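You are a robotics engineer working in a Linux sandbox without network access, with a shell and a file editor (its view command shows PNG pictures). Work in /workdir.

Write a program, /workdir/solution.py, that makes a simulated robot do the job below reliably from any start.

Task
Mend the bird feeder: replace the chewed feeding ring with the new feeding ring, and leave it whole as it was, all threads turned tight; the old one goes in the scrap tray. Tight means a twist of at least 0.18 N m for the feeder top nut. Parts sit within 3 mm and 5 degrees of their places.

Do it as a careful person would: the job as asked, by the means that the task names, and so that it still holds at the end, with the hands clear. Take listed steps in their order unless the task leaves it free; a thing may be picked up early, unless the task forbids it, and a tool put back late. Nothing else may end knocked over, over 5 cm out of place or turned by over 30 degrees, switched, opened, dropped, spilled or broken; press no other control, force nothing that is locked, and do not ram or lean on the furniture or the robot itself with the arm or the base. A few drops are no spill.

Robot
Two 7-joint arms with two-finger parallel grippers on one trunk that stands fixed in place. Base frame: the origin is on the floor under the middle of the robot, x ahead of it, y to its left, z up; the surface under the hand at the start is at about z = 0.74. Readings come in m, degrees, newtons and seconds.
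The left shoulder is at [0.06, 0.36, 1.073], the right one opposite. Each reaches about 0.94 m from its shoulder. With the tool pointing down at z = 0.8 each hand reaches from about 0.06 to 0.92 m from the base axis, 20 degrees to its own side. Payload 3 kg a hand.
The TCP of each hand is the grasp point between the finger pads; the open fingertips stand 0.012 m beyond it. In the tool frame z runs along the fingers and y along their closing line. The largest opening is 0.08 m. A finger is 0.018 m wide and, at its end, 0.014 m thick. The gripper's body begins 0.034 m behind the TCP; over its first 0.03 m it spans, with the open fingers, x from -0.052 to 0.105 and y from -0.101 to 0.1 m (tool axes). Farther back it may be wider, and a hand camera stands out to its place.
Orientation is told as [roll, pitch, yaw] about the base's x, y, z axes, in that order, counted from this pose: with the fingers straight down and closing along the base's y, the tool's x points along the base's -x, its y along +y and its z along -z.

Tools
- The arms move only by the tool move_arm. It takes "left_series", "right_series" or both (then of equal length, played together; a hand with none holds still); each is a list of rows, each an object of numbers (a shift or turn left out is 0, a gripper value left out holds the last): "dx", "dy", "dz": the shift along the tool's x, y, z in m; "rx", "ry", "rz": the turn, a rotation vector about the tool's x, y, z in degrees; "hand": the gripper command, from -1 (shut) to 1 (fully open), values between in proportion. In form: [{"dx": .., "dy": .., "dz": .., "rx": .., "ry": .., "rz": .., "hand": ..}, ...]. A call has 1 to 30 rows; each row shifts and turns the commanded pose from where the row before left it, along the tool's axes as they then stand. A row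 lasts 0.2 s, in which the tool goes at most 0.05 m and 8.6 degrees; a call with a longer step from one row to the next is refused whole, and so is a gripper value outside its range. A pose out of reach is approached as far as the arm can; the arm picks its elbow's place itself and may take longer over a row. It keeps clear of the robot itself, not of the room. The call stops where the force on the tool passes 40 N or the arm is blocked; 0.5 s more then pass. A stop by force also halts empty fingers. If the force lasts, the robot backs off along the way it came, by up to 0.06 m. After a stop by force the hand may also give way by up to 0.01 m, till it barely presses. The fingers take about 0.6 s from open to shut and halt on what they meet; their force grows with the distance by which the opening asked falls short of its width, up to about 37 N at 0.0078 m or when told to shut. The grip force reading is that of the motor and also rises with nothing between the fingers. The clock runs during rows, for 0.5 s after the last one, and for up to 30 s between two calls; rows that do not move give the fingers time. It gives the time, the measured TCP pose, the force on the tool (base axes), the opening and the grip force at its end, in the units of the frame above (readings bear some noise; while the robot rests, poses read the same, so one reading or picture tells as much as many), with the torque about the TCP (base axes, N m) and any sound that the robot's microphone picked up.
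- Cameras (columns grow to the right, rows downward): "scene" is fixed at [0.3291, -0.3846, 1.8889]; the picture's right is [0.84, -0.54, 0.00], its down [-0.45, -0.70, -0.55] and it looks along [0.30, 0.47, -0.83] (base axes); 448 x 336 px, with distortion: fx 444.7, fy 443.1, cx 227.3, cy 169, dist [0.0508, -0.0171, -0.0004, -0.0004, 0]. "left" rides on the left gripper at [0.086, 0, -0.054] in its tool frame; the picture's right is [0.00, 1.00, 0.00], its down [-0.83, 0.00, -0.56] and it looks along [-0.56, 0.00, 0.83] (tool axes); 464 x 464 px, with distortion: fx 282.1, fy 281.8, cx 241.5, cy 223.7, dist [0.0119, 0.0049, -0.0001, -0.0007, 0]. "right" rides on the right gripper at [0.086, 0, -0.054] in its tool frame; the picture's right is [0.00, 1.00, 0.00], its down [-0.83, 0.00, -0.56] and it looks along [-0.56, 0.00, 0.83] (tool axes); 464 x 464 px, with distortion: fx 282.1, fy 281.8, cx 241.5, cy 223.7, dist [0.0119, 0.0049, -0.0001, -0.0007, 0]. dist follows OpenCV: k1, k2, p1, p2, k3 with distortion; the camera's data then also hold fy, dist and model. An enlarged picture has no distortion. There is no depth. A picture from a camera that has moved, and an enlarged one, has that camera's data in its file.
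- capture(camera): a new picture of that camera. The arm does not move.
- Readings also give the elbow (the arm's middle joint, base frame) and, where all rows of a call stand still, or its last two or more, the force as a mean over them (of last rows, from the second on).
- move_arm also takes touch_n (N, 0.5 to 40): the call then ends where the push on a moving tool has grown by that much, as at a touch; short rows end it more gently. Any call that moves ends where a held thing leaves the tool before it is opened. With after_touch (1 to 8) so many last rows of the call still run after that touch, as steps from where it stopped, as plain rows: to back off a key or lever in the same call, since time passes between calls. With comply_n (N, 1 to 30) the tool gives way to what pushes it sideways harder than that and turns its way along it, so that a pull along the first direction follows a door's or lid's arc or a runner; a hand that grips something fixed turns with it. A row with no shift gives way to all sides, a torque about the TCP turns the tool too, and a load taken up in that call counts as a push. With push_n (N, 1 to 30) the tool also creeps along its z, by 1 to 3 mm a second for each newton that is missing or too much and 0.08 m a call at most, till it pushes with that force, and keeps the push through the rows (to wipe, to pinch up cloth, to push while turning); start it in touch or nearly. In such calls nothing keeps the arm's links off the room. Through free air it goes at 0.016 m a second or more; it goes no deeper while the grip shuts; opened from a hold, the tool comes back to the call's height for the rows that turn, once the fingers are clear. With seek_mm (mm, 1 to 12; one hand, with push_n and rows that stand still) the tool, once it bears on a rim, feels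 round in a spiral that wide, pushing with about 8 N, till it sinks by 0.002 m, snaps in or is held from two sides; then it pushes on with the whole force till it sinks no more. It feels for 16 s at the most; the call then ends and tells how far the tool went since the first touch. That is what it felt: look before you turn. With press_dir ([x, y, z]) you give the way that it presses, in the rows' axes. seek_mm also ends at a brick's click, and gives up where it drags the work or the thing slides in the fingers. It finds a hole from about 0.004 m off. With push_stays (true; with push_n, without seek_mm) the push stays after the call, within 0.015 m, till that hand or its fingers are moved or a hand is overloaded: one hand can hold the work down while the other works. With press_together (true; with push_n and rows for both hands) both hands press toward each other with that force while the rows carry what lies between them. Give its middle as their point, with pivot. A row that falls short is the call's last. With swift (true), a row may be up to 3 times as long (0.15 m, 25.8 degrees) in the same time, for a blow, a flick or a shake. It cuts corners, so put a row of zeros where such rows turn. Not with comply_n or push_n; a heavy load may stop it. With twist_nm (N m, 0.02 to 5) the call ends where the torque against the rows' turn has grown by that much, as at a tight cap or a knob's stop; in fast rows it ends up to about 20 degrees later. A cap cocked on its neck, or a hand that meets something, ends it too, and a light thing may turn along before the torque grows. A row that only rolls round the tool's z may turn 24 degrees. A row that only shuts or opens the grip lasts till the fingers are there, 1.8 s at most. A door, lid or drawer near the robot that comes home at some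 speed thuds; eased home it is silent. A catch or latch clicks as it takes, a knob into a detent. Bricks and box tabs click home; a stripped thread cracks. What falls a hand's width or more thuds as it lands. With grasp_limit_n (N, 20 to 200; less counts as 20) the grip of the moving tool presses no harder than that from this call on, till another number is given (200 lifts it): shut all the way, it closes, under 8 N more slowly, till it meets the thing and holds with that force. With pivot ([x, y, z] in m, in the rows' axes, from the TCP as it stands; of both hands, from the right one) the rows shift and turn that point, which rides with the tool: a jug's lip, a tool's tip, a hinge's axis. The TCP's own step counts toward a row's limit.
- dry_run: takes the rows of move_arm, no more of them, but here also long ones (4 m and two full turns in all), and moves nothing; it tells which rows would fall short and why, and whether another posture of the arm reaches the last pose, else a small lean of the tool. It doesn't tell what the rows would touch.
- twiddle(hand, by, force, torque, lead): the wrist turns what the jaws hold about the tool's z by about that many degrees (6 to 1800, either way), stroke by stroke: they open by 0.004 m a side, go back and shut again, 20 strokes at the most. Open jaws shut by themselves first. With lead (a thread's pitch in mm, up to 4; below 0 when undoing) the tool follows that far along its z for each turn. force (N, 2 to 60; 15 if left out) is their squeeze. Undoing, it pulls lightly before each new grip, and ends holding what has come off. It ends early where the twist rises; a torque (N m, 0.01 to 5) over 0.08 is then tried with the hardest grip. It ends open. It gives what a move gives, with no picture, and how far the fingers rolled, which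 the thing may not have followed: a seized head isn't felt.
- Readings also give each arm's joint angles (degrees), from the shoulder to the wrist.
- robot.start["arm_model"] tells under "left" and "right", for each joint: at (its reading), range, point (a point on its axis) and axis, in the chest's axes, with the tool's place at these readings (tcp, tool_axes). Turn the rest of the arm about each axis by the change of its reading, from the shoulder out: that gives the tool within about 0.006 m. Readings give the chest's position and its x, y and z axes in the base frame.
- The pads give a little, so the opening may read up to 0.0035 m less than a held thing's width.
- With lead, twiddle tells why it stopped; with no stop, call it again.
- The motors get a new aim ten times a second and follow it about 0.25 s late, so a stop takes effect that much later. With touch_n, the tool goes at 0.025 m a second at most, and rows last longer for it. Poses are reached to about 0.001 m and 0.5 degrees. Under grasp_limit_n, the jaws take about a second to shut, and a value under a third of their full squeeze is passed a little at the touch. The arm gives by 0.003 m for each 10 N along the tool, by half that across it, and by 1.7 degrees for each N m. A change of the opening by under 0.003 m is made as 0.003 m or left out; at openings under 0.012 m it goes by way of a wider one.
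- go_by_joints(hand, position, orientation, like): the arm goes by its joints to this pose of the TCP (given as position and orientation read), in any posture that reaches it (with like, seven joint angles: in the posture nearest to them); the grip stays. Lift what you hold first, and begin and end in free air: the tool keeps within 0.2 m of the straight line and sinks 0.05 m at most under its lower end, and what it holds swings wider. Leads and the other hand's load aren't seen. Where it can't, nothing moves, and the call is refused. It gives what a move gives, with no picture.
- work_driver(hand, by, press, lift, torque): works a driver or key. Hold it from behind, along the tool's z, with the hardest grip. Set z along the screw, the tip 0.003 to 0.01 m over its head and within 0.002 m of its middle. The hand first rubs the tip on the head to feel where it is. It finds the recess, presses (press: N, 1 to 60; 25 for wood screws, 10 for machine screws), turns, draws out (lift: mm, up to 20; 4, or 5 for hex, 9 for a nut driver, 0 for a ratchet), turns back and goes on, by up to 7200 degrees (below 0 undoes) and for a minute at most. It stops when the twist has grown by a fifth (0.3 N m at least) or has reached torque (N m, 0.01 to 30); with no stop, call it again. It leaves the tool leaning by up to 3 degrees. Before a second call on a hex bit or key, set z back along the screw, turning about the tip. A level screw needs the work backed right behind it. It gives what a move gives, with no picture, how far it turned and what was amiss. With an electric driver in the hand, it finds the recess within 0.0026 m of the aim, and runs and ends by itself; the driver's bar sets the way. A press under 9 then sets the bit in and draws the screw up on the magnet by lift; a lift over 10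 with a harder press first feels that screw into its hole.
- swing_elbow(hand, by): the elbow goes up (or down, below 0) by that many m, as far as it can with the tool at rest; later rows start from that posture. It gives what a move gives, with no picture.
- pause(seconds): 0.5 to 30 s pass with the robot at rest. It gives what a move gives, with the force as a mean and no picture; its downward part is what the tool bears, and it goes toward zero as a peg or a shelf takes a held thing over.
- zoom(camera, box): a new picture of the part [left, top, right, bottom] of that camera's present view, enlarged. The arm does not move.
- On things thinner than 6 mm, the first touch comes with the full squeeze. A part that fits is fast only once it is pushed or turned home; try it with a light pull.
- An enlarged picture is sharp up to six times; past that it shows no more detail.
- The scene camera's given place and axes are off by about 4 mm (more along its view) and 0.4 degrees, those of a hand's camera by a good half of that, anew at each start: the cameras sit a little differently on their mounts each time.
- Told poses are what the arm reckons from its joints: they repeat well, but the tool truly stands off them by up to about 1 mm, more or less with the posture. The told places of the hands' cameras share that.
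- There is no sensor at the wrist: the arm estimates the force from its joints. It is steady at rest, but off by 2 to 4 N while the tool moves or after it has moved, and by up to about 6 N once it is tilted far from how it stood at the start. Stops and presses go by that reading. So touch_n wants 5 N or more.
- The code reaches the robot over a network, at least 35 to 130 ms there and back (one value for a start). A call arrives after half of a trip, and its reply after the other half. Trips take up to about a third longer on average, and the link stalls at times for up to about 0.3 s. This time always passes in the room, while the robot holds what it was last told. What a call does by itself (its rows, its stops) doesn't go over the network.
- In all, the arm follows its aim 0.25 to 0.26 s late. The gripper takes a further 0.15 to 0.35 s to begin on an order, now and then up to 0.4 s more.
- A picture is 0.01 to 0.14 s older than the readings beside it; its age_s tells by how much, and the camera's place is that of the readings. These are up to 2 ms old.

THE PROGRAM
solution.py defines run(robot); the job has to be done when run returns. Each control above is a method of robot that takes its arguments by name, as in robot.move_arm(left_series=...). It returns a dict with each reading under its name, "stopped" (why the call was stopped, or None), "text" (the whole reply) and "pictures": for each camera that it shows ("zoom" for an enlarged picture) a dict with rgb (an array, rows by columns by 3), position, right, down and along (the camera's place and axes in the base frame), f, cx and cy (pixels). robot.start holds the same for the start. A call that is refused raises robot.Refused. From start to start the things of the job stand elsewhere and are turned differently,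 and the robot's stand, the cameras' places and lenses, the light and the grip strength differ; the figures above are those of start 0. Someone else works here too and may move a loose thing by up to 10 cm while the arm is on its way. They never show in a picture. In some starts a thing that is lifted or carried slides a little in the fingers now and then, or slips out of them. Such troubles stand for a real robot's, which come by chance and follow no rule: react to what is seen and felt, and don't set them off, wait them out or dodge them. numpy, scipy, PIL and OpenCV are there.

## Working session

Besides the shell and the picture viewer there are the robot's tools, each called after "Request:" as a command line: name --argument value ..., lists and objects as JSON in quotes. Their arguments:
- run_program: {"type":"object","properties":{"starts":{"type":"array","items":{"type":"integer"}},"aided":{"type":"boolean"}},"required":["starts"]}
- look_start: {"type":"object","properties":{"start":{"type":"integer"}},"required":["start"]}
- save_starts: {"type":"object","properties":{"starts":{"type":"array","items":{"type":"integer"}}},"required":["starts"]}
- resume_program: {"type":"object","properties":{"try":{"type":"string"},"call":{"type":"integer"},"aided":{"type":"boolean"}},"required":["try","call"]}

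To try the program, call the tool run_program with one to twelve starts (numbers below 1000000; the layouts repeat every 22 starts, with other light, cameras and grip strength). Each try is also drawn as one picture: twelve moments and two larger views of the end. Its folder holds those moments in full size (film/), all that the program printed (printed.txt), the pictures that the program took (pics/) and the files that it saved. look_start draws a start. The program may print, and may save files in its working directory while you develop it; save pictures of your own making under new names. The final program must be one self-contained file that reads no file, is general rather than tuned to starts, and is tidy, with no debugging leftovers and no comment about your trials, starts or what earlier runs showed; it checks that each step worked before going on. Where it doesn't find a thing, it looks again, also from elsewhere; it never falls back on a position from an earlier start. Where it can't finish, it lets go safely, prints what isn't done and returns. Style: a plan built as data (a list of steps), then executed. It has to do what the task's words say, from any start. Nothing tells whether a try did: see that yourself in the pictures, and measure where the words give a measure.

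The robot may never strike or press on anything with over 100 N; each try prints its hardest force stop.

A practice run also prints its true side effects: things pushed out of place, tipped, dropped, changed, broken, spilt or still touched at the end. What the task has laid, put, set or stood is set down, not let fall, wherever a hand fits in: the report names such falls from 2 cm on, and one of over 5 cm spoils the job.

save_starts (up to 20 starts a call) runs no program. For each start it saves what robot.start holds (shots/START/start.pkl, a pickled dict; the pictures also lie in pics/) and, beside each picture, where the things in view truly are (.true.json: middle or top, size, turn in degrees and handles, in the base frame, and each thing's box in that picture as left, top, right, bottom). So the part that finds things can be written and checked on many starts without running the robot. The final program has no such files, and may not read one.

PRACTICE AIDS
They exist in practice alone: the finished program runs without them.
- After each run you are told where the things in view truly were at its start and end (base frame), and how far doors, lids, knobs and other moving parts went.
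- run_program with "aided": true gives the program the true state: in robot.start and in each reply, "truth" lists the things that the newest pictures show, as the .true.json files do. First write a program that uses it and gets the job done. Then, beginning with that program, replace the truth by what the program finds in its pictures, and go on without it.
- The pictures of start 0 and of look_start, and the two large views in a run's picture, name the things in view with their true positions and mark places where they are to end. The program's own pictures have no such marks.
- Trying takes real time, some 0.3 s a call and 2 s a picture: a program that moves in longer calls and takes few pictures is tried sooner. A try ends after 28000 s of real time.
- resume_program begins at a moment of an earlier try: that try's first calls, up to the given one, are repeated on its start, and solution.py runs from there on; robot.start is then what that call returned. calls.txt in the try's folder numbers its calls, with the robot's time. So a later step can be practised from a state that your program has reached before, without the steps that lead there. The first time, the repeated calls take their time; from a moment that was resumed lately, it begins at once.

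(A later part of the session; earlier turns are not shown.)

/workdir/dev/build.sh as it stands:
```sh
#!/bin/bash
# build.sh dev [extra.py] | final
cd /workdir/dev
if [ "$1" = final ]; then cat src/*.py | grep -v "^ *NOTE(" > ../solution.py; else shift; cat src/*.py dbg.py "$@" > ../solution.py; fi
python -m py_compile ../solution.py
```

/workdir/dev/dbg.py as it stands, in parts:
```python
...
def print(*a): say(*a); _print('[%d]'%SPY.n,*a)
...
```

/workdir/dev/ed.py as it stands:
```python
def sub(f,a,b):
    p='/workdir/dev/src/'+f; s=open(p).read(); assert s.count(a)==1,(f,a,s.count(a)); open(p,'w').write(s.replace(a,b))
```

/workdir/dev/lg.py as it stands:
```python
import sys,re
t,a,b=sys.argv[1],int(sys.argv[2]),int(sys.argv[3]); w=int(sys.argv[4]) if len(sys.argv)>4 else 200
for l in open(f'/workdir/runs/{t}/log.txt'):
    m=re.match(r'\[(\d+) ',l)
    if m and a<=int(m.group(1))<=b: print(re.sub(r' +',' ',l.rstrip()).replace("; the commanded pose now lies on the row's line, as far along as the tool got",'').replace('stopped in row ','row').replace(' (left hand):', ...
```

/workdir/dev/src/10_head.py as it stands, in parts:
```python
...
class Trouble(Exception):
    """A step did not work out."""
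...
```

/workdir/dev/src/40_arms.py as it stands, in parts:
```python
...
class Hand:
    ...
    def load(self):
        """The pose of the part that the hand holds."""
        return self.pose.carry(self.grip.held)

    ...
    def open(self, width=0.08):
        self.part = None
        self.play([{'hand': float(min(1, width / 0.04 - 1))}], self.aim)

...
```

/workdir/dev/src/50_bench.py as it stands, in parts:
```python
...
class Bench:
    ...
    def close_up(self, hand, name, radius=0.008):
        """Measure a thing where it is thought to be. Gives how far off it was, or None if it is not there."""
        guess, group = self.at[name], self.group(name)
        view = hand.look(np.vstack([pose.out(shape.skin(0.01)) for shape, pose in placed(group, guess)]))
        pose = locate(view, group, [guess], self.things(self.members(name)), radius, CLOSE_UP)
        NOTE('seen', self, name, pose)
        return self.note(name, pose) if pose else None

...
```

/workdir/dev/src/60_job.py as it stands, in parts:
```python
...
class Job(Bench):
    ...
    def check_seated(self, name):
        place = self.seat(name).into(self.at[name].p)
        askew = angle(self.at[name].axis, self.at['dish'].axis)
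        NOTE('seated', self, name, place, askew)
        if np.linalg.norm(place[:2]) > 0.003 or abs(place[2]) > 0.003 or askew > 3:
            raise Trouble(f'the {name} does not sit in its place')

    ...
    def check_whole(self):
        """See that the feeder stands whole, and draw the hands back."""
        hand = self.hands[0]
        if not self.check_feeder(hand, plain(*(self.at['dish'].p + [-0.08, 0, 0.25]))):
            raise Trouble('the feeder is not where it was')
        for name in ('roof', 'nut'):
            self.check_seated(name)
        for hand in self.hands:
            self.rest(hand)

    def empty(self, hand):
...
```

```bash
cd /workdir/dev; python lg.py 050_start87 315 350 260; grep -l "passed its limit" ../runs/0{4,5}*/log.txt; grep -h "passed its limit" ../runs/0{3,4,5}*/log.txt | sed 's/  */ /g' | cut -c1-230
```

```text
[315 532s] mv l [0.6615 0.1307 0.9077] yaw -240 d [-0.9 -0.2 0.5] F [-5.6 3.9 6.5] T [ 0. -0.31 -0.06] w 0.0255 {'push_n': 6}
[318 538s] seen roof [0.6618 0.13 0.8477] lean 0.1 0.82/1.00 err [0.7 0. 1.7] tilt 0 yaw -68.0
[318 538s] seen nut [0.6623 0.1308 0.8934] lean 0.0 0.78/0.76 0.78/0.77 0.76/0.76 err [ 1.3 -0.2 1.4] tilt 0 yaw -131.0
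[318 538s] gap 1.76
[323 547s] mv l [0.6619 0.1301 0.9069] yaw -91 d [-0.8 -2. -1.1] F [-4.4 0.7 7.2] T [-0.21 0.15 0. ] w 0.0267 {'push_n': 6}
[324 549s] mv l [0.6616 0.1301 0.9067] yaw -117 d [-0.3 0. 0.1] F [-0.6 1.8 2. ] T [-0.24 -0.08 0.12] w 0.0267 {'push_n': 15, 'twist_nm': 0.25} row6 TWIST;
[324 549s] twists [0.25] -0.04
[325 550s] mv l [0.6616 0.1301 0.9066] yaw -122 d [-0. -0. -0.1] F [-4.1 4.3 15.9] T [-0.21 0.37 -0.04] w 0.0267 {'push_n': 15}
[325 550s] twists [0.25 0. ] -0.04
[326 551s] mv l [0.6615 0.1301 0.9066] yaw -125 d [-0.1 -0. -0.1] F [-4.3 2.3 14.2] T [ 0.02 0.19 -0.15] w 0.0267 {'push_n': 15}
[326 551s] twists [ 0.25 0. -0.11] -0.04
[327 552s] mv l [0.6615 0.1302 0.9066] yaw -129 d [-0.1 0.1 -0.1] F [-5.1 2.6 10.4] T [-0.12 0.08 0.04] w 0.0267 {'push_n': 15}
[327 552s] twists [ 0.25 0. -0.11 0.08] -0.04
[328 558s] mv l [0.6617 0.1308 0.9056] yaw -229 d [ 0.1 0.7 -0.7] F [-8.5 5.5 14.2] T [-0.2 -0.22 0.02] w 0.0267 {'push_n': 15, 'twist_nm': 0.25}
[328 558s] twists [0.06] -0.04
[329 559s] mv l [0.6618 0.1309 0.9056] yaw -240 d [ 0.2 0.8 -0.7] F [-7.1 6.2 14.8] T [-0.07 0.04 -0.03] w 0.0267 {'push_n': 15, 'twist_nm': 0.25}
[329 559s] twists [0.01] -0.04
[331 564s] mv l [0.6618 0.1304 0.8994] yaw 100 d [ 0.2 0.3 -6.9] F [-1.4 1.4 1.6] T [-0.05 -0.18 -0.15] w 0.0418
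[332 564s] seen roof [0.6615 0.1299 0.8475] lean 0.1 0.80/0.90 err [ 0.5 -0. 1.5] tilt 0 yaw -68.0
[332 564s] seen nut [0.662 0.1308 0.8921] lean 0.1 0.79/0.70 0.79/0.70 0.79/0.71 err [ 0. -0.2 1.1] tilt 0 yaw -112.0
[332 564s] gap 0.62
[335 573s] mv l [0.6618 0.1306 0.9055] yaw -0 d [-0.2 -0.2 -0.3] F [-6.4 2.6 14.6] T [-0.04 -0.02 -0.02] w 0.0257 {'push_n': 15, 'twist_nm': 0.25}
[335 573s] twists [0.02] -0.04
[336 578s] mv l [0.6619 0.1301 0.9052] yaw -100 d [-0.1 -0.7 -0.3] F [-6. 3.9 14.6] T [-0.19 0.06 -0.17] w 0.0253 {'push_n': 15, 'twist_nm': 0.25}
[336 578s] twists [-0.13] -0.04
[337 580s] mv l [0.6618 0.1301 0.9052] yaw -110 d [-0.2 -0.7 0.1] F [-2. 1.4 1.3] T [-0.05 -0.25 -0.02] w 0.0253 {'push_n': 15, 'twist_nm': 0.25} row4 TWIST;
[337 580s] twists [0.25] -0.04
[338 581s] mv l [0.6618 0.1301 0.9052] yaw -114 d [-0. -0. 0.] F [-6.7 2.8 14.9] T [-0.08 -0.03 0.03] w 0.0255 {'push_n': 15}
[338 581s] twists [0.25 0.07] -0.04
[339 582s] mv l [0.6617 0.1299 0.9051] yaw -116 d [-0.1 -0.2 -0.1] F [-2.1 0.9 2.2] T [-0.18 -0.34 -0.08] w 0.0253 {'push_n': 15} row2 the force on the tool passed its limit at 40 N (the readings are from after the stop);
[339 582s] twists [0.25 0.07 0.25] -0.04
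[340 583s] mv l [0.6616 0.1298 0.9047] yaw -120 d [-0.1 -0.1 -0.4] F [-7.8 2.1 13.9] T [-0.16 -0.04 0.18] w 0.0255 {'push_n': 15}
[340 583s] twists [0.25 0.07 0.25 0.22] -0.04
[341 584s] mv l [0.6616 0.1299 0.9047] yaw -124 d [-0.1 -0. -0.4] F [-8.2 2.8 15. ] T [-0.16 -0.08 -0.01] w 0.0255 {'push_n': 15}
[341 584s] twists [0.25 0.07 0.25 0.22 0.03] -0.04
[342 585s] mv l [0.6615 0.1299 0.9047] yaw -128 d [-0.2 -0. -0.4] F [-6.7 1.1 12.7] T [ 0.06 -0.02 0.19] w 0.0255 {'push_n': 15}
[342 585s] twists [0.25 0.07 0.25 0.22 0.03 0.23] -0.04
[343 586s] mv l [0.6615 0.1299 0.9046] yaw -132 d [-0.2 -0. -0.4] F [-8.1 1.2 14.2] T [ 0.03 -0.09 0.08] w 0.0255 {'push_n': 15}
[343 586s] twists [0.25 0.07 0.25 0.22 0.03 0.23 0.12] -0.04
[344 586s] mv l [0.6615 0.1299 0.9046] yaw -136 d [-0.2 -0. -0.4] F [-5.9 3.1 15.4] T [-0.07 0.12 0.2 ] w 0.0255 {'push_n': 15}
[344 586s] twists [0.25 0.07 0.25 0.22 0.03 0.23 0.12 0.24] -0.04
[345 587s] mv l [0.6615 0.1301 0.9047] yaw -139 d [-0.2 0.2 -0.3] F [-6.2 2.5 14.4] T [-0.11 -0.13 0.24] w 0.0255 {'push_n': 15}
[345 587s] twists [0.25 0.07 0.25 0.22 0.03 0.23 0.12 0.24 0.28] -0.04
[346 588s] mv l [0.6616 0.1302 0.9045] yaw -143 d [-0.1 0.3 -0.5] F [-6.2 2.6 15.9] T [-0.16 -0.27 0.25] w 0.0255 {'push_n': 15}
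[346 588s] twists [0.25 0.07 0.25 0.22 0.03 0.23 0.12 0.24 0.28 0.29] -0.04
[347 589s] mv l [0.6617 0.1302 0.9043] yaw -147 d [-0. 0.3 -0.7] F [-6.4 4. 13.7] T [-0.23 -0.17 0.41] w 0.0257 {'push_n': 15}
[347 589s] twists [0.25 0.07 0.25 0.22 0.03 0.23 0.12 0.24 0.28 0.29 0.45] -0.04
[348 590s] mv l [0.6617 0.1304 0.9038] yaw -151 d [-0. 0.5 -1.2] F [-6.5 2.8 14. ] T [-0.03 -0.19 0.39] w 0.026 {'push_n': 15}
[348 590s] twists [0.25 0.07 0.25 0.22 0.03 0.23 0.12 0.24 0.28 0.29 0.45 0.43] -0.04
[349 591s] mv l [0.6621 0.1305 0.9032] yaw -155 d [ 0.4 0.6 -1.8] F [-7.5 2.5 14.3] T [-0.1 -0.16 0.37] w 0.0265 {'push_n': 15}
../runs/050_start87/log.txt
[294 501s] mv l [0.5089 0.3866 0.7771] yaw -0 d [ 0.4 -0.1 1. ] F [1.2 0.7 0.1] T [-0.08 0.11 -0.1 ] w 0.0399 stopped in row 1 (left hand): the force on the tool passed its limit at 40 N (the readings are from after the stop); 
[294 501s] Trouble: the left arm was stopped: stopped in row 1 (left hand): the force on the tool passed its limit at 40 N (the readings are from after the stop); the commanded pose is now the measured one.
[301 509s] mv l [0.5083 0.3866 0.777 ] yaw 0 d [-0.9 0.3 1.2] F [2.7 1.7 1.3] T [-0.25 0.21 -0.01] w 0.0338 stopped in row 1 (left hand): the force on the tool passed its limit at 43 N (the readings are from after the stop); 
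[301 509s] Trouble: the left arm was stopped: stopped in row 1 (left hand): the force on the tool passed its limit at 43 N (the readings are from after the stop); the commanded pose is now the measured one.
[308 518s] mv l [0.5098 0.3856 0.7774] yaw 0 d [ 0.3 -0.5 1.5] F [1.8 1.7 0.2] T [-0.1 0.17 -0.12] w 0.0239 stopped in row 1 (left hand): the force on the tool passed its limit at 54 N (the readings are from after the stop); 
[308 518s] Trouble: the left arm was stopped: stopped in row 1 (left hand): the force on the tool passed its limit at 54 N (the readings are from after the stop); the commanded pose is now the measured one.
[255 431s] mv l [0.4816 0.1893 0.7775] yaw 0 d [ 0.7 -0.2 0.3] F [-1.1 0.4 0.3] T [ 0.27 -0.4 0. ] w 0.0251 stopped in row 1 (left hand): the force on the tool passed its limit at 40 N (the readings are from after the stop); 
[255 431s] Trouble: the left arm was stopped: stopped in row 1 (left hand): the force on the tool passed its limit at 40 N (the readings are from after the stop); the commanded pose is now the measured one.
[363 619s] mv l [0.5797 0.0699 0.7554] yaw 0 d [-1.2 -0.9 -0. ] F [-1.1 -0.7 0.4] T [ 0.17 -0.1 0. ] w 0.0269 stopped in row 1 (left hand): the force on the tool passed its limit at 40 N (the readings are from after the stop); 
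[363 619s] Trouble: the left arm was stopped: stopped in row 1 (left hand): the force on the tool passed its limit at 40 N (the readings are from after the stop); the commanded pose is now the measured one.
[339 582s] mv l [0.6617 0.1299 0.9051] yaw -116 d [-0.1 -0.2 -0.1] F [-2.1 0.9 2.2] T [-0.18 -0.34 -0.08] w 0.0253 {'push_n': 15} stopped in row 2 (left hand): the force on the tool passed its limit at 40 N (the readings are from 
```

View /workdir/runs/050_start92/film.png

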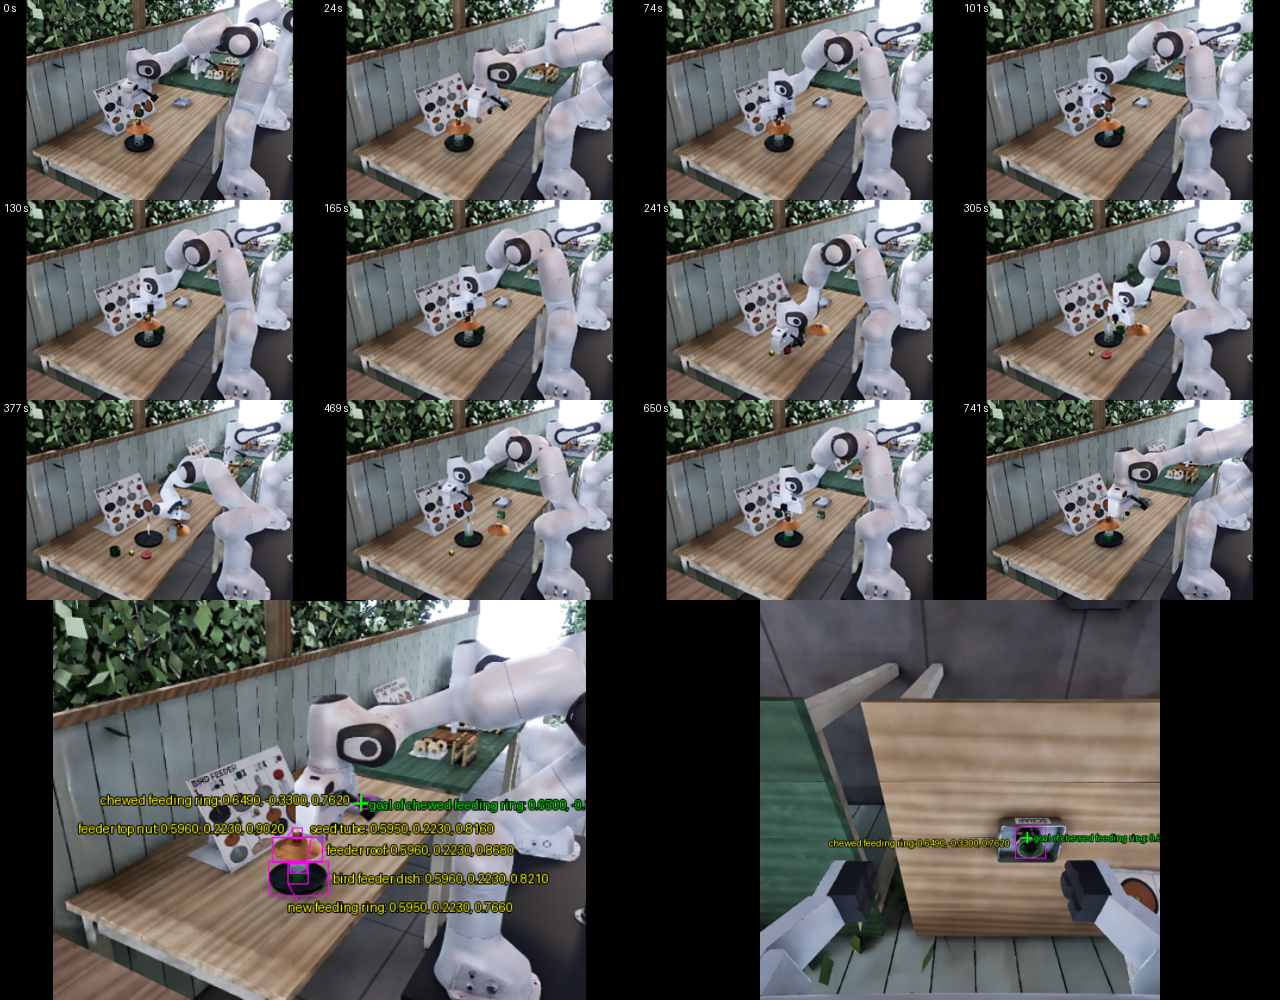

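View /workdir/runs/050_start87/film.png

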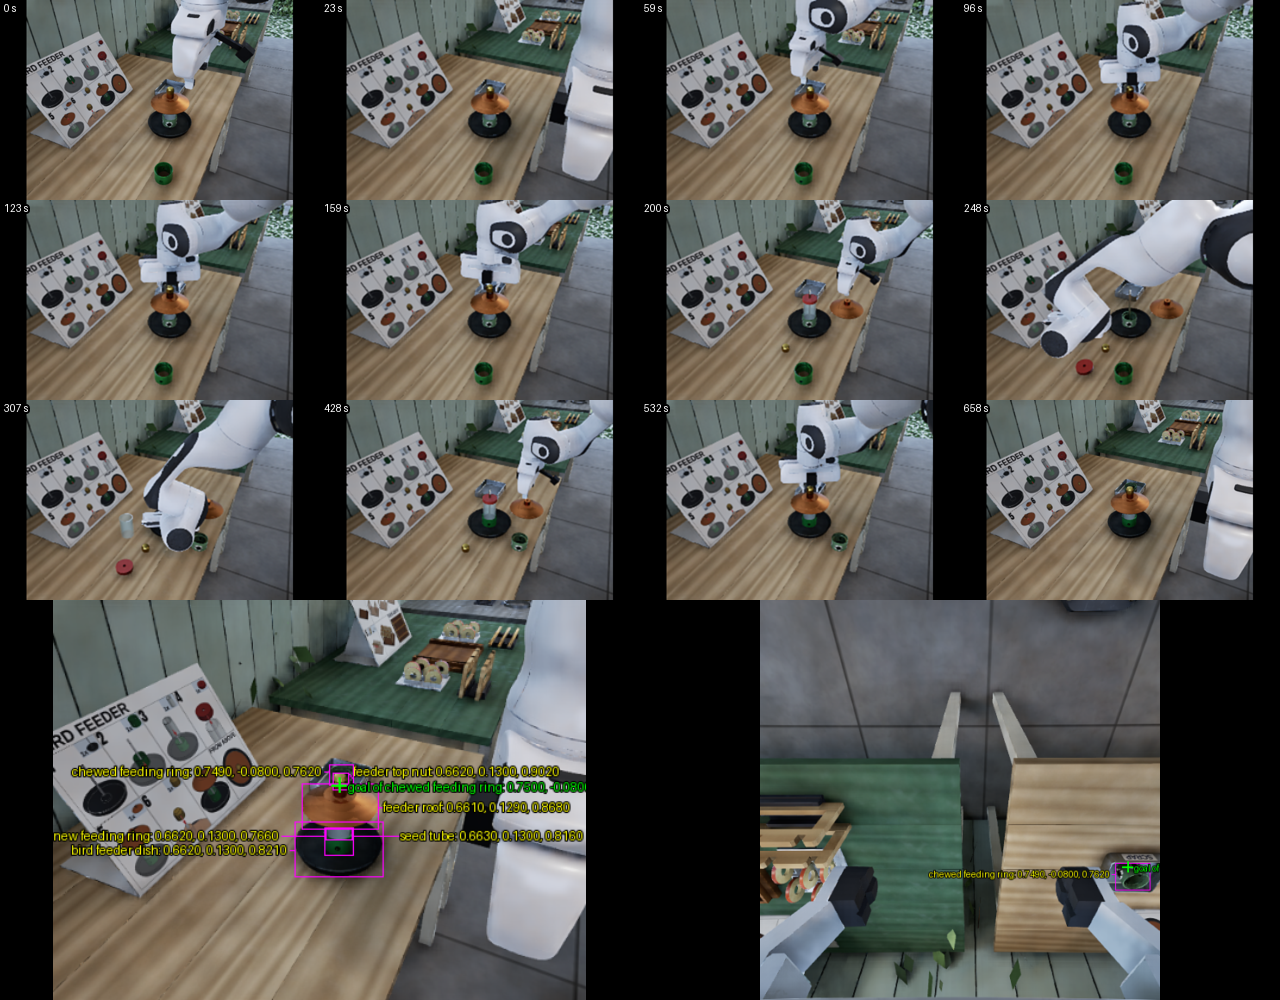

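```bash
cd /workdir/dev; python lg.py 050_start87 288 362 200 | grep -v "twists\|seen"; echo; for r in ../runs/050_*; do echo $r $(grep -c TWIST $r/log.txt) $(grep TWIST $r/log.txt | sed 's/.*yaw \(-\?[0-9]*\).*/\1/' | tr '\n' ' '); done
```

```text
[290 476s] mv l [0.6609 0.1307 0.9149] yaw -0 d [ 0. -0.3 9.3] F [-1.3 1. 1.3] T [-0.1 -0.27 -0.07] w 0.0255 {'touch_n': 7} row8 TOUCH
[290 476s] lowered nut 0.4
[291 481s] mv l [0.6612 0.1306 0.9141] yaw -240 d [ 0.3 -0.1 0. ] F [-1.1 0. 2.4] T [-0.12 0.14 0. ] w 0.0255 {'push_n': 5}
[294 486s] gap 6.72
[297 494s] mv l [0.6613 0.1306 0.9106] yaw -240 d [-0. -0.1 -0.4] F [-2.9 1. 5. ] T [-0.12 -0.18 0. ] w 0.027 {'push_n': 6}
[302 506s] mv l [0.6611 0.1308 0.9095] yaw -240 d [-0.2 0.1 -0.3] F [-3.2 1.5 4.4] T [-0.02 -0.31 -0.04] w 0.0255 {'push_n': 6}
[305 510s] gap 4.58
[308 518s] mv l [0.6621 0.1298 0.9089] yaw -240 d [ 0.6 -0.2 -0.1] F [-3.2 2.4 7.5] T [-0.22 0.04 -0.14] w 0.0267 {'push_n': 6}
[310 523s] mv l [0.662 0.1307 0.9056] yaw 101 d [ 0.5 0.7 -3.4] F [-0.1 1.5 0.4] T [-0.23 -0.05 -0.01] w 0.0418
[311 523s] gap 3.37
[315 532s] mv l [0.6615 0.1307 0.9077] yaw -240 d [-0.9 -0.2 0.5] F [-5.6 3.9 6.5] T [ 0. -0.31 -0.06] w 0.0255 {'push_n': 6}
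[318 538s] gap 1.76
[323 547s] mv l [0.6619 0.1301 0.9069] yaw -91 d [-0.8 -2. -1.1] F [-4.4 0.7 7.2] T [-0.21 0.15 0. ] w 0.0267 {'push_n': 6}
[324 549s] mv l [0.6616 0.1301 0.9067] yaw -117 d [-0.3 0. 0.1] F [-0.6 1.8 2. ] T [-0.24 -0.08 0.12] w 0.0267 {'push_n': 15, 'twist_nm': 0.25} row6 TWIST;
[325 550s] mv l [0.6616 0.1301 0.9066] yaw -122 d [-0. -0. -0.1] F [-4.1 4.3 15.9] T [-0.21 0.37 -0.04] w 0.0267 {'push_n': 15}
[326 551s] mv l [0.6615 0.1301 0.9066] yaw -125 d [-0.1 -0. -0.1] F [-4.3 2.3 14.2] T [ 0.02 0.19 -0.15] w 0.0267 {'push_n': 15}
[327 552s] mv l [0.6615 0.1302 0.9066] yaw -129 d [-0.1 0.1 -0.1] F [-5.1 2.6 10.4] T [-0.12 0.08 0.04] w 0.0267 {'push_n': 15}
[328 558s] mv l [0.6617 0.1308 0.9056] yaw -229 d [ 0.1 0.7 -0.7] F [-8.5 5.5 14.2] T [-0.2 -0.22 0.02] w 0.0267 {'push_n': 15, 'twist_nm': 0.25}
[329 559s] mv l [0.6618 0.1309 0.9056] yaw -240 d [ 0.2 0.8 -0.7] F [-7.1 6.2 14.8] T [-0.07 0.04 -0.03] w 0.0267 {'push_n': 15, 'twist_nm': 0.25}
[331 564s] mv l [0.6618 0.1304 0.8994] yaw 100 d [ 0.2 0.3 -6.9] F [-1.4 1.4 1.6] T [-0.05 -0.18 -0.15] w 0.0418
[332 564s] gap 0.62
[335 573s] mv l [0.6618 0.1306 0.9055] yaw -0 d [-0.2 -0.2 -0.3] F [-6.4 2.6 14.6] T [-0.04 -0.02 -0.02] w 0.0257 {'push_n': 15, 'twist_nm': 0.25}
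[336 578s] mv l [0.6619 0.1301 0.9052] yaw -100 d [-0.1 -0.7 -0.3] F [-6. 3.9 14.6] T [-0.19 0.06 -0.17] w 0.0253 {'push_n': 15, 'twist_nm': 0.25}
[337 580s] mv l [0.6618 0.1301 0.9052] yaw -110 d [-0.2 -0.7 0.1] F [-2. 1.4 1.3] T [-0.05 -0.25 -0.02] w 0.0253 {'push_n': 15, 'twist_nm': 0.25} row4 TWIST;
[338 581s] mv l [0.6618 0.1301 0.9052] yaw -114 d [-0. -0. 0.] F [-6.7 2.8 14.9] T [-0.08 -0.03 0.03] w 0.0255 {'push_n': 15}
[339 582s] mv l [0.6617 0.1299 0.9051] yaw -116 d [-0.1 -0.2 -0.1] F [-2.1 0.9 2.2] T [-0.18 -0.34 -0.08] w 0.0253 {'push_n': 15} row2 the force on the tool passed its limit at 40 N (the readings are 
[340 583s] mv l [0.6616 0.1298 0.9047] yaw -120 d [-0.1 -0.1 -0.4] F [-7.8 2.1 13.9] T [-0.16 -0.04 0.18] w 0.0255 {'push_n': 15}
[341 584s] mv l [0.6616 0.1299 0.9047] yaw -124 d [-0.1 -0. -0.4] F [-8.2 2.8 15. ] T [-0.16 -0.08 -0.01] w 0.0255 {'push_n': 15}
[342 585s] mv l [0.6615 0.1299 0.9047] yaw -128 d [-0.2 -0. -0.4] F [-6.7 1.1 12.7] T [ 0.06 -0.02 0.19] w 0.0255 {'push_n': 15}
[343 586s] mv l [0.6615 0.1299 0.9046] yaw -132 d [-0.2 -0. -0.4] F [-8.1 1.2 14.2] T [ 0.03 -0.09 0.08] w 0.0255 {'push_n': 15}
[344 586s] mv l [0.6615 0.1299 0.9046] yaw -136 d [-0.2 -0. -0.4] F [-5.9 3.1 15.4] T [-0.07 0.12 0.2 ] w 0.0255 {'push_n': 15}
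[345 587s] mv l [0.6615 0.1301 0.9047] yaw -139 d [-0.2 0.2 -0.3] F [-6.2 2.5 14.4] T [-0.11 -0.13 0.24] w 0.0255 {'push_n': 15}
[346 588s] mv l [0.6616 0.1302 0.9045] yaw -143 d [-0.1 0.3 -0.5] F [-6.2 2.6 15.9] T [-0.16 -0.27 0.25] w 0.0255 {'push_n': 15}
[347 589s] mv l [0.6617 0.1302 0.9043] yaw -147 d [-0. 0.3 -0.7] F [-6.4 4. 13.7] T [-0.23 -0.17 0.41] w 0.0257 {'push_n': 15}
[348 590s] mv l [0.6617 0.1304 0.9038] yaw -151 d [-0. 0.5 -1.2] F [-6.5 2.8 14. ] T [-0.03 -0.19 0.39] w 0.026 {'push_n': 15}
[349 591s] mv l [0.6621 0.1305 0.9032] yaw -155 d [ 0.4 0.6 -1.8] F [-7.5 2.5 14.3] T [-0.1 -0.16 0.37] w 0.0265 {'push_n': 15}
[351 593s] gap 0.40
[352 595s] mv l [0.6619 0.1298 0.9673] yaw -156 d [ 0.2 -0.1 -7.7] F [-1.1 2. 0.2] T [-0.26 -0.05 -0.13] w 0.0425
[352 595s] joints left [ -18. 25. -29. 82. -31. 31. -208.] [ 47. 42. 43. 110. 19. 60. 115.]
[352 595s] STEP put the chewed ring in the scrap tray cpu 45
[352 595s] way old ring right tilt 0 yaw 15 lean 0 lands 0
[361 614s] exam old ring right cam [ 1. -2.1 -3.7] [0.5203 0.188 0.7402] axis [-0.0024 0.0021 1. ] lean 0.2 [('0', 0.82, 0.8), ('176', 0.5, 0.59)] err [ 0.2 -0.9 0.2] tilt 0 yaw -77.0

../runs/050_start82 3 45 -84 -112
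../runs/050_start83 1 -0
../runs/050_start84 2 -131 -150
../runs/050_start85 1 -150
../runs/050_start86 2 -226 -129
../runs/050_start87 2 -117 -110
../runs/050_start88 1 25
../runs/050_start89 1 -133
../runs/050_start90 1 -63
../runs/050_start91 2 -159 -203
../runs/050_start92 2 15 -17
../runs/050_start93 2 -100 -15
```

```bash
cd /workdir; ls shots | head -30; python - <<'E'
import json,glob
for s in range(22):
    d={}
    for f in glob.glob(f'shots/{s}/pics/*.true.json'):
        j=json.load(open(f))
        for t in (j if isinstance(j,list) else j.get('things',j.get('truth',[]))): d[t['name']]=t
    print(s,{k.split()[0]+k.split()[-1][:2]:v.get('yaw') for k,v in d.items()})
print(json.dumps(d,indent=0)[:2500])
E
```

```text
0
1
10
11
12
13
14
15
16
17
18
19
2
20
21
22
23
3
4
5
6
7
8
9
0 {'birddi': -157.0, 'newri': -97.0, 'seedtu': -157.0, 'feederro': -157.0, 'feedernu': -157.0, 'chewedri': -157.0, 'feedersc': 15.0, 'scraptr': 15.0}
1 {'birddi': -45.0, 'newri': -62.0, 'seedtu': -45.0, 'feederro': -45.0, 'feedernu': -45.0, 'chewedri': -45.0, 'feedersc': -90.0, 'scraptr': -90.0}
2 {'birddi': -134.0, 'newri': -106.0, 'seedtu': -134.0, 'feederro': -134.0, 'feedernu': -134.0, 'chewedri': -134.0, 'feedersc': -90.0, 'scraptr': -90.0}
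3 {'birddi': -135.0, 'newri': -100.0, 'seedtu': -135.0, 'feederro': -135.0, 'feedernu': -135.0, 'chewedri': -135.0, 'feedersc': -90.0, 'scraptr': -90.0}
4 {'birddi': -168.0, 'newri': -121.0, 'seedtu': -168.0, 'feederro': -168.0, 'feedernu': -168.0, 'chewedri': -168.0, 'birdle': -95.0, 'scraptr': -90.0}
5 {'birddi': -111.0, 'newri': -100.0, 'seedtu': -110.0, 'feederro': -110.0, 'feedernu': -111.0, 'chewedri': -110.0, 'feedersc': -90.0, 'scraptr': -90.0, 'birdle': -85.0}
6 {'birddi': -128.0, 'newri': -93.0, 'seedtu': -128.0, 'feederro': -128.0, 'feedernu': -128.0, 'chewedri': -128.0, 'feedersc': -90.0, 'scraptr': -90.0, 'birdle': -86.0}
7 {'birddi': -71.0, 'newri': -74.0, 'seedtu': -71.0, 'feederro': -71.0, 'feedernu': -71.0, 'chewedri': -71.0, 'feedersc': -90.0, 'scraptr': -90.0}
8 {'birddi': -121.0, 'newri': -106.0, 'seedtu': -121.0, 'feederro': -121.0, 'feedernu': -121.0, 'chewedri': -121.0, 'feedersc': -90.0, 'scraptr': -90.0}
9 {'birddi': -71.0, 'newri': -94.0, 'seedtu': -71.0, 'feederro': -71.0, 'feedernu': -71.0, 'chewedri': -71.0, 'feedersc': -90.0, 'scraptr': -90.0}
10 {'birddi': -137.0, 'newri': -94.0, 'seedtu': -137.0, 'feederro': -137.0, 'feedernu': -137.0, 'chewedri': -137.0, 'feedersc': -90.0, 'scraptr': -90.0}
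11 {'birddi': -106.0, 'newri': -91.0, 'seedtu': -106.0, 'feederro': -106.0, 'feedernu': -106.0, 'chewedri': -106.0, 'feedersc': -90.0, 'scraptr': -90.0, 'birdle': -98.0}
12 {'birddi': -114.0, 'newri': -87.0, 'seedtu': -114.0, 'feederro': -114.0, 'feedernu': -114.0, 'chewedri': -114.0, 'feedersc': -90.0, 'scraptr': -90.0}
13 {'birddi': -175.0, 'newri': -116.0, 'seedtu': -175.0, 'feederro': -175.0, 'feedernu': -175.0, 'chewedri': -175.0, 'feedersc': -90.0, 'scraptr': -90.0, 'birdle': -96.0}
14 {'birddi': -80.0, 'newri': -71.0, 'seedtu': -79.0, 'feederro': -78.0, 'feedernu': -80.0, 'chewedri': -79.0, 'feedersc': -90.0, 'scraptr': -90.0}
15 {'birddi': -109.0, 'newri': -117.0, 'seedtu': -109.0, 'feederro': -109.0, 'feedernu': -109.0, 'chewedri': -109.0, 'feedersc': -90.0, 'scraptr': -90.0}
16 {'birddi': -99.0, 'newri': -99.0, 'seedtu': -99.0, 'feederro': -99.0, 'feedernu': -99.0, 'chewedri': -99.0, 'feedersc': -90.0, 'scraptr': -90.0}
17 {'birddi': -124.0, 'newri': -99.0, 'feederro': -124.0, 'feedernu': -124.0, 'chewedri': -124.0, 'feedersc': -90.0, 'scraptr': -90.0, 'birdle': -82.0}
18 {'birddi': -159.0, 'newri': -112.0, 'seedtu': -159.0, 'feederro': -159.0, 'feedernu': -159.0, 'chewedri': -159.0, 'feedersc': -90.0, 'scraptr': -90.0}
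19 {'birddi': -84.0, 'newri': -84.0, 'seedtu': -84.0, 'feederro': -84.0, 'feedernu': -84.0, 'chewedri': -84.0, 'feedersc': -90.0, 'scraptr': -90.0}
20 {'birddi': -114.0, 'newri': -99.0, 'seedtu': -114.0, 'feederro': -114.0, 'feedernu': -114.0, 'chewedri': -114.0, 'feedersc': -90.0, 'scraptr': -90.0, 'birdle': -93.0}
21 {'birddi': -68.0, 'newri': -79.0, 'seedtu': -68.0, 'feederro': -68.0, 'feedernu': -68.0, 'chewedri': -68.0, 'feedersc': -90.0, 'scraptr': -90.0}
{
"bird feeder dish": {
"name": "bird feeder dish",
"centre": [
0.66,
0.131,
0.821
],
"size": [
0.166,
0.17,
0.161
],
"yaw": -68.0,
"tilt": 0,
"foot_top_z": [
0.74,
0.901
],
"box": [
-1,
119,
130,
231
]
},
"new feeding ring": {
"name": "new feeding ring",
"centre": [
0.576,
0.362,
0.758
],
"size": [
0.055,
0.055,
0.036
],
"yaw": -79.0,
"tilt": 0,
"foot_top_z": [
0.74,
0.776
],
"box": [
206,
95,
253,
149
]
},
"seed tube": {
"name": "seed tube",
"centre": [
0.66,
0.131,
0.816
],
"size": [
0.047,
0.047,
0.08
],
"yaw": -68.0,
"tilt": 0,
"foot_top_z": [
0.776,
0.856
],
"box": [
53,
173,
78,
194
]
},
"feeder roof": {
"name": "feeder roof",
"centre": [
0.66,
0.131,
0.868
],
"size": [
0.137,
0.137,
0.044
],
"yaw": -68.0,
"tilt": 0,
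"foot_top_z": [
0.846,
0.89
],
"box": [
-1,
158,
93,
263
]
},
"feeder top nut": {
"name": "feeder top nut",
"centre": [
0.66,
0.131,
0.902
],
"size": [
0.028,
0.028,
0.024
],
"yaw": -68.0,
"tilt": 0,
"foot_top_z": [
0.89,
0.914
],
"box": [
-1,
229,
16,
260
]
},
"chewed feeding ring": {
"name": "chewed feeding ring",
"centre": [
0.66,
0.131,
0.766
],
"size": [
0.055,
0.055,
0.036
],
"yaw": -68.0,
"tilt": 0,
"foot_top_z": [
0.748,
0.784
],
"box": [
46,
161,
92,
200
]
},
"feeder scrap": {
"name": "feeder scrap",
"top": [
0.75,
-0.08,
0.744
],
"size": [
0.124,
0.104
],
"yaw": -90.0
},
"scrap tray": {
"name": "scrap tray",
"centre": [
0.75,
-0.08,
0.755
],
"size": [
0.13,
0.11,
0.03
],
"yaw": -90.0,
"tilt": 0,
"foot_top_z": [
0.74,
0.77
],
"box": [
-1,
254,
12,
265
]
}
}
```

View /workdir/runs/050_start87/fits1.jpg

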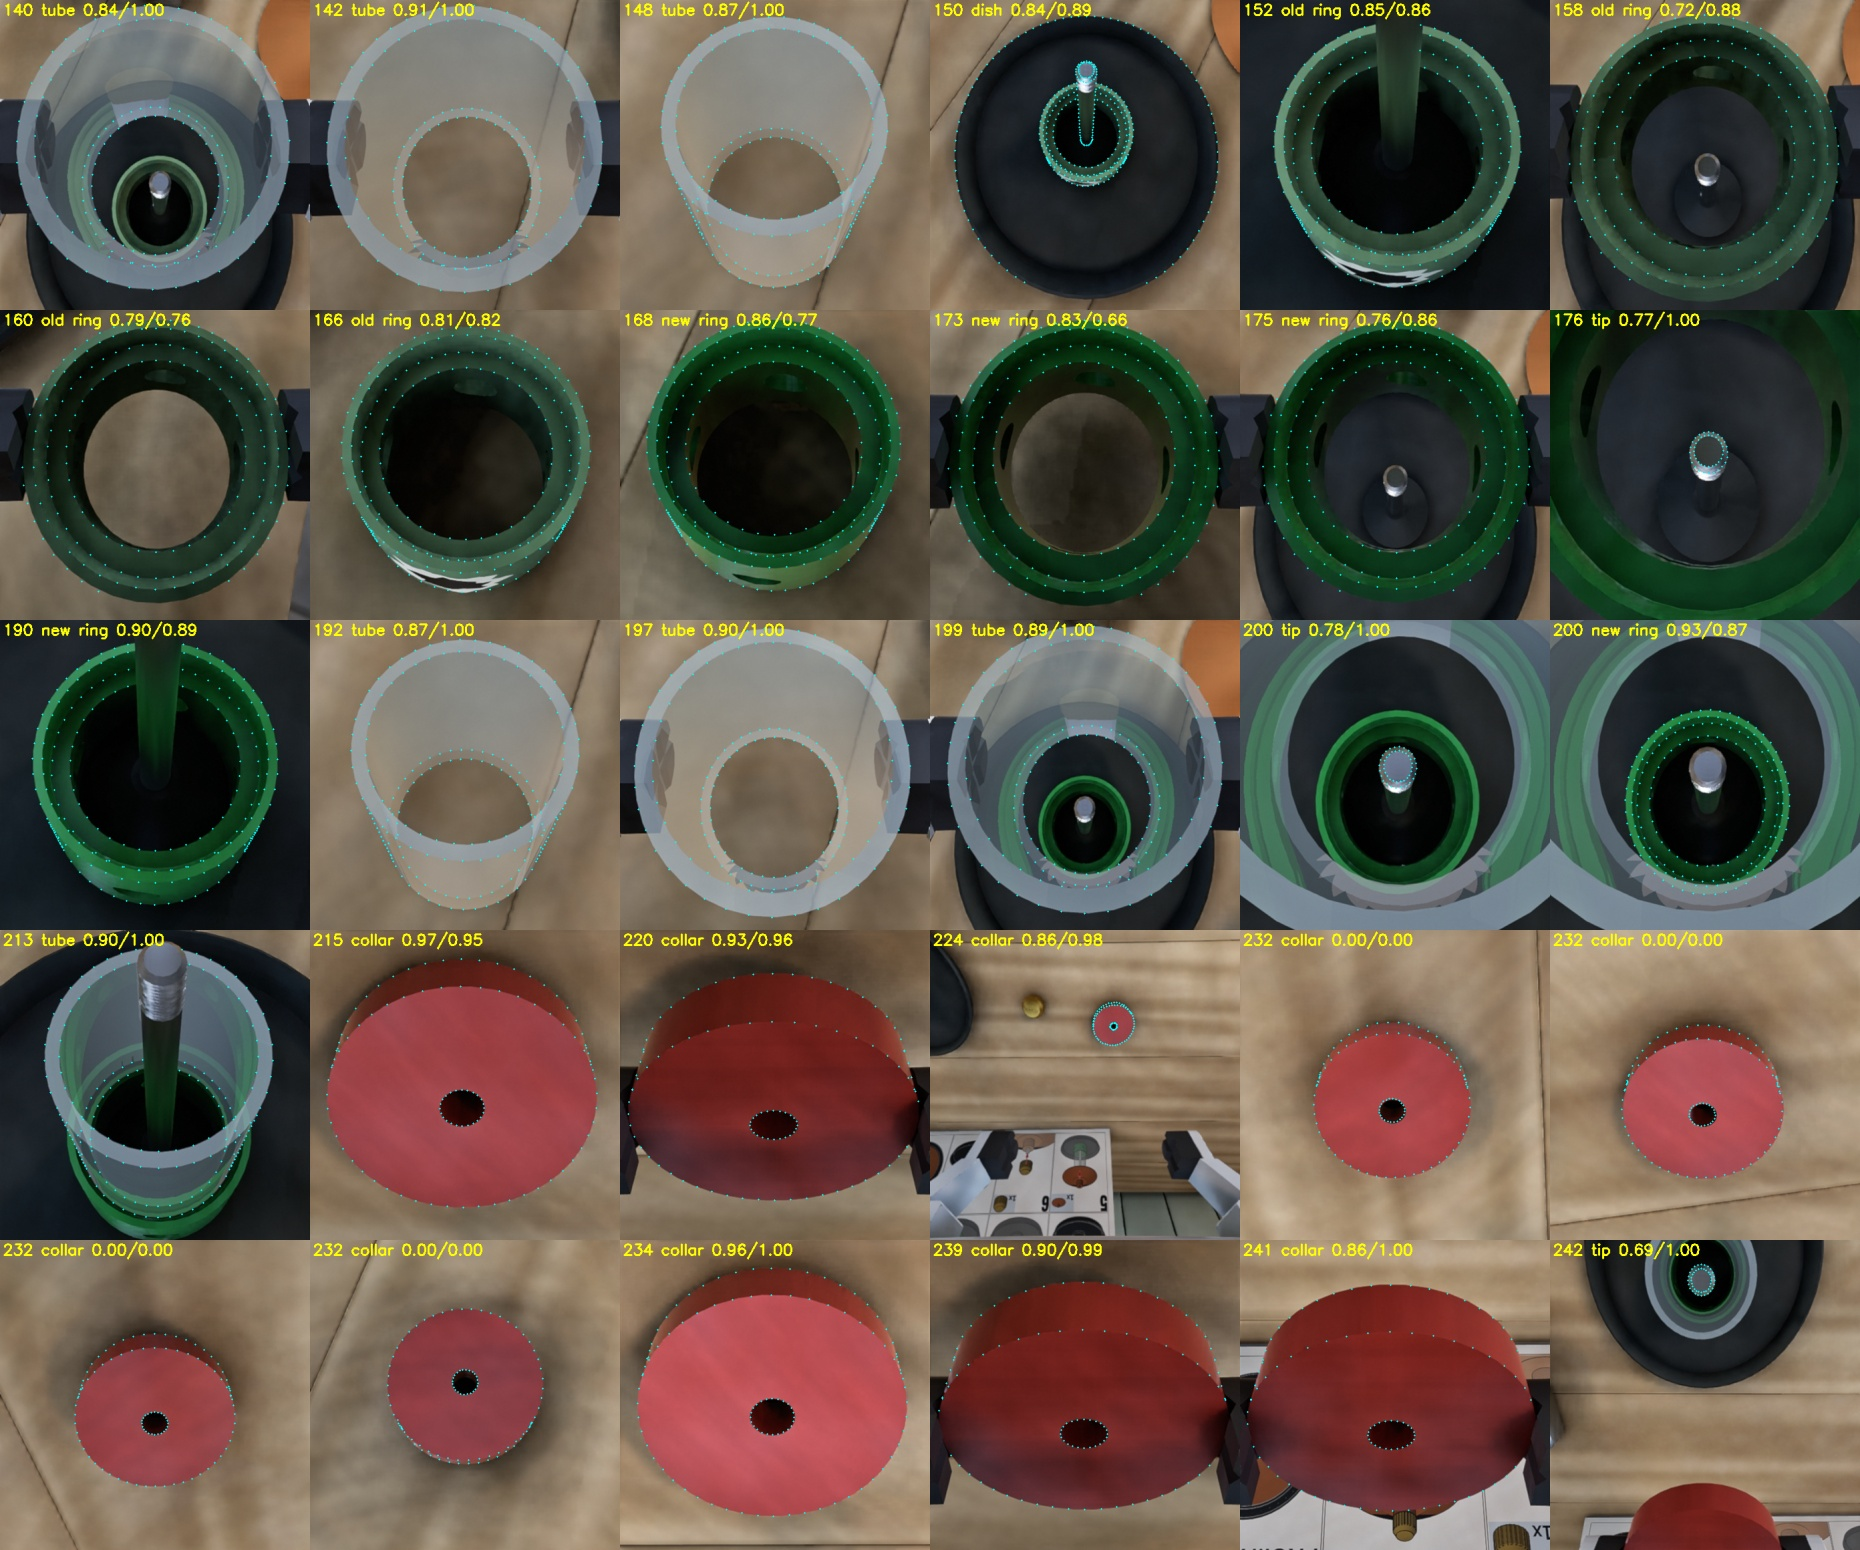

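```bash
cd /workdir/dev; python - <<'E'
from ed import sub
sub('60_job.py', """        for name in ('roof', 'nut'):
            self.check_seated(name)
""", """        for name in ('roof', 'nut'):
            if self.close_up(hand, name, 0.005) is None:
                raise Trouble(f'the {name} does not show on the feeder')
            self.check_seated(name)
""")
E
cat mkres.py; python mkres.py 050_start85 'check the feeder'; ./build.sh dev res.py
```

```text
"""mkres.py TRY 'step title' [last title] -> res.py (dev harness to resume at a step)"""
import sys,pickle,zlib,base64,re,glob
import numpy as np
t,title=sys.argv[1:3]; last=sys.argv[3] if len(sys.argv)>3 else None
snaps=pickle.load(open(f'/workdir/runs/{t}/snaps.pkl','rb'))
title=[k for k in snaps if title in k][0]; s=snaps[title]
if 'start' not in s:
    st=pickle.load(open('/workdir/shots/%s/start.pkl'%re.search(r'start(\d+)',t).group(1),'rb')); st.pop('truth',None)
    for p in st['pictures'].values(): p['rgb']=np.zeros_like(p['rgb'])
    s['start']=st
blob=base64.b85encode(zlib.compress(pickle.dumps(s))).decode()
open('res.py','w').write(f'''
import zlib,base64
S=pickle.loads(zlib.decompress(base64.b85decode({blob!r})))
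_Job=Job
def restore(robot):
    now=robot.start; robot.start=S['start']; job=_Job(robot); robot.n=S['n']
    job.at={{k:Pose(np.array(p),np.array(R)) for k,(p,R) in S['at'].items()}}; job.stack=S['stack']; job.level=S['level']
    job.table=Table.__new__(Table); job.table.__dict__.update(S['table'])
    job.__dict__.update(S.get('more',{{}}))
    job.hands=[next(h for h in job.hands if h.name==d['name']) for d in S['hands']]
    for h,d in zip(job.hands,S['hands']):
        h.part=d['part']; h.grip=d['grip'] and Grip(d['grip'][0],Pose(*d['grip'][1]),d['grip'][2]); h.mount_error=d['me'] and Pose(*d['me'])
        h.aim=Stance(h.pose,d['yaw']); h.read(now); h.aim=Stance(Pose(*d['aim']),d['yaw']) if 'aim' in d else h.stance
    return job
_k=[i for i,p in enumerate(PLAN) if p[0]=={title!r}][0]
_l=[i for i,p in enumerate(PLAN) if {last!r} and {last!r} in p[0]]
PLAN[:]=PLAN[_k:(_l[0]+1 if _l else None)]
class _Maker:
    def __call__(s,robot): return restore(robot)
    def __getattr__(s,k): return getattr(_Job,k)
Job=_Maker()
''')
print('resume',t,'call',s['n'],title)
resume 050_start85 call 344 check the feeder
```

Request:
resume_program --try "050_start85" --call 344 --aided true

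```text
start 85: the program ran to its end; ended at 649 s after 5 calls; force stops 0; side effects: none; picture: runs/051_start85/film.png
truly, at the start (base frame, m): bird feeder dish middle [0.731, 0.122, 0.821], turned -84.0 degrees; new feeding ring middle [0.79, 0.454, 0.758], turned -84.0 degrees; seed tube middle [0.731, 0.122, 0.816], turned -84.0 degrees; feeder roof middle [0.731, 0.122, 0.868], turned -84.0 degrees; feeder top nut middle [0.731, 0.122, 0.902], turned -84.0 degrees; chewed feeding ring middle [0.731, 0.122, 0.766], turned -84.0 degrees; feeder scrap top [0.7, -0.13, 0.744], turned -90.0 degrees; scrap tray middle [0.7, -0.13, 0.755], turned -90.0 degrees
truly, at the end (base frame, m): bird feeder dish middle [0.735, 0.121, 0.821], turned -84.0 degrees; new feeding ring middle [0.736, 0.121, 0.766], turned -85.0 degrees; seed tube middle [0.736, 0.12, 0.816], turned -86.0 degrees; feeder roof middle [0.735, 0.121, 0.868], turned -86.0 degrees; feeder top nut middle [0.735, 0.121, 0.902], turned 43.0 degrees; chewed feeding ring middle [0.698, -0.128, 0.762], turned -83.0 degrees; feeder scrap top [0.7, -0.13, 0.744], turned -90.0 degrees
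[349] The feeder is mended and the chewed ring is in the scrap tray.
```

```bash
cd /workdir/dev; python lg.py 051_start85 340 360 220; ls ../runs/050_start87/pics | head -80 | tr '\n' ' '
```

```text
[344 0s] STEP check the feeder cpu 1
[346 644s] seen dish [0.7329 0.1206 0.7414] lean 0.7 0.73/0.89 err [-1.1 -0.5 0.9] tilt 0 yaw -84.0
[347 644s] seen roof [0.735 0.1199 0.8462] lean 0.2 0.88/0.90 err [ 0.1 -1. 0.2] tilt 0 yaw -86.0
[347 644s] seated roof [ 2.1 -0.7 -1.2] 0.0
[348 644s] seen nut [0.7349 0.1206 0.8904] lean 0.2 0.32/0.65 0.51/0.87 err [-0.1 -0.4 0.4] tilt 0 yaw 43.0
[348 644s] seated nut [ 2. -0. -0.9] 0.0
[349 649s] The feeder is mended and the chewed ring is in the scrap tray.
000_left.json 000_left.png 000_right.json 000_right.png 000_scene.json 000_scene.png 006_right.json 006_right.png 008_right.json 008_right.png 010_right.json 010_right.png 013_right.json 013_right.png 016_left.json 016_left.png 019_left.json 019_left.png 021_left.json 021_left.png 023_left.json 023_left.png 026_scene.json 026_scene.png 029_zoom.json 029_zoom.png 031_zoom.json 031_zoom.png 034_zoom.json 034_zoom.png 036_zoom.json 036_zoom.png 039_zoom.json 039_zoom.png 041_zoom.json 041_zoom.png 047_zoom.json 047_zoom.png 072_zoom.json 072_zoom.png 096_zoom.json 096_zoom.png 107_zoom.json 107_zoom.png 110_zoom.json 110_zoom.png 116_zoom.json 116_zoom.png 119_zoom.json 119_zoom.png 121_zoom.json 121_zoom.png 128_zoom.json 128_zoom.png 130_zoom.json 130_zoom.png 137_zoom.json 137_zoom.png 139_zoom.json 139_zoom.png 141_zoom.json 141_zoom.png 148_zoom.json 148_zoom.png 150_zoom.json 150_zoom.png 157_zoom.json 157_zoom.png 159_zoom.json 159_zoom.png 161_zoom.json 161_zoom.png 168_zoom.json 168_zoom.png 170_zoom.json 170_zoom.png 177_zoom.json 177_zoom.png 179_zoom.json 179_zoom.png 
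```

```bash
cd /workdir/dev; for r in ../runs/050_*; do echo $r $(grep "seen dish" $r/log.txt | tail -1 | sed 's/.*yaw //') $(grep "seen new ring" $r/log.txt | tail -1 | sed 's/.*yaw //') "|" $(grep "way new ring" $r/log.txt | sed 's/.*tilt/tilt/; s/lean.*//' | tr '\n' ';') $(grep -B1 "lowered new ring" $r/log.txt | grep mv | sed 's/.*yaw \(-\?[0-9]*\).*/\1/' | tr '\n' ' '); done
```

```text
../runs/050_start82 -100.0 -89.0 | tilt 65 yaw 110 ; 120
../runs/050_start83 -123.0 -89.0 | tilt 65 yaw 100 ; 110
../runs/050_start84 -160.0 -111.0 | tilt 65 yaw 110 ; 110
../runs/050_start85 -84.0 -84.0 | tilt 65 yaw 110 ; 110
../runs/050_start86 -114.0 -129.0 | tilt 65 yaw 130 ; 100
../runs/050_start87 -68.0 -69.0 | tilt 65 yaw 110 ; 120
../runs/050_start88 -159.0 -101.0 | tilt 0 yaw 15 ;tilt 65 yaw 100 ; -0 110
../runs/050_start89 -46.0 -93.0 | tilt 65 yaw 140 ; 110
../runs/050_start90 -134.0 -77.0 | tilt 65 yaw 80 ; 110
../runs/050_start91 -133.0 -120.0 | tilt 65 yaw 110 ; 90
../runs/050_start92 -172.0 -7.0 | tilt 0 yaw 75 ;tilt 65 yaw 90 ; -0 110
../runs/050_start93 -113.0 -134.0 | tilt 0 yaw 47 ;tilt 0 yaw 47 ;tilt 0 yaw 34 ;tilt 65 yaw 110 ; 0 110
```

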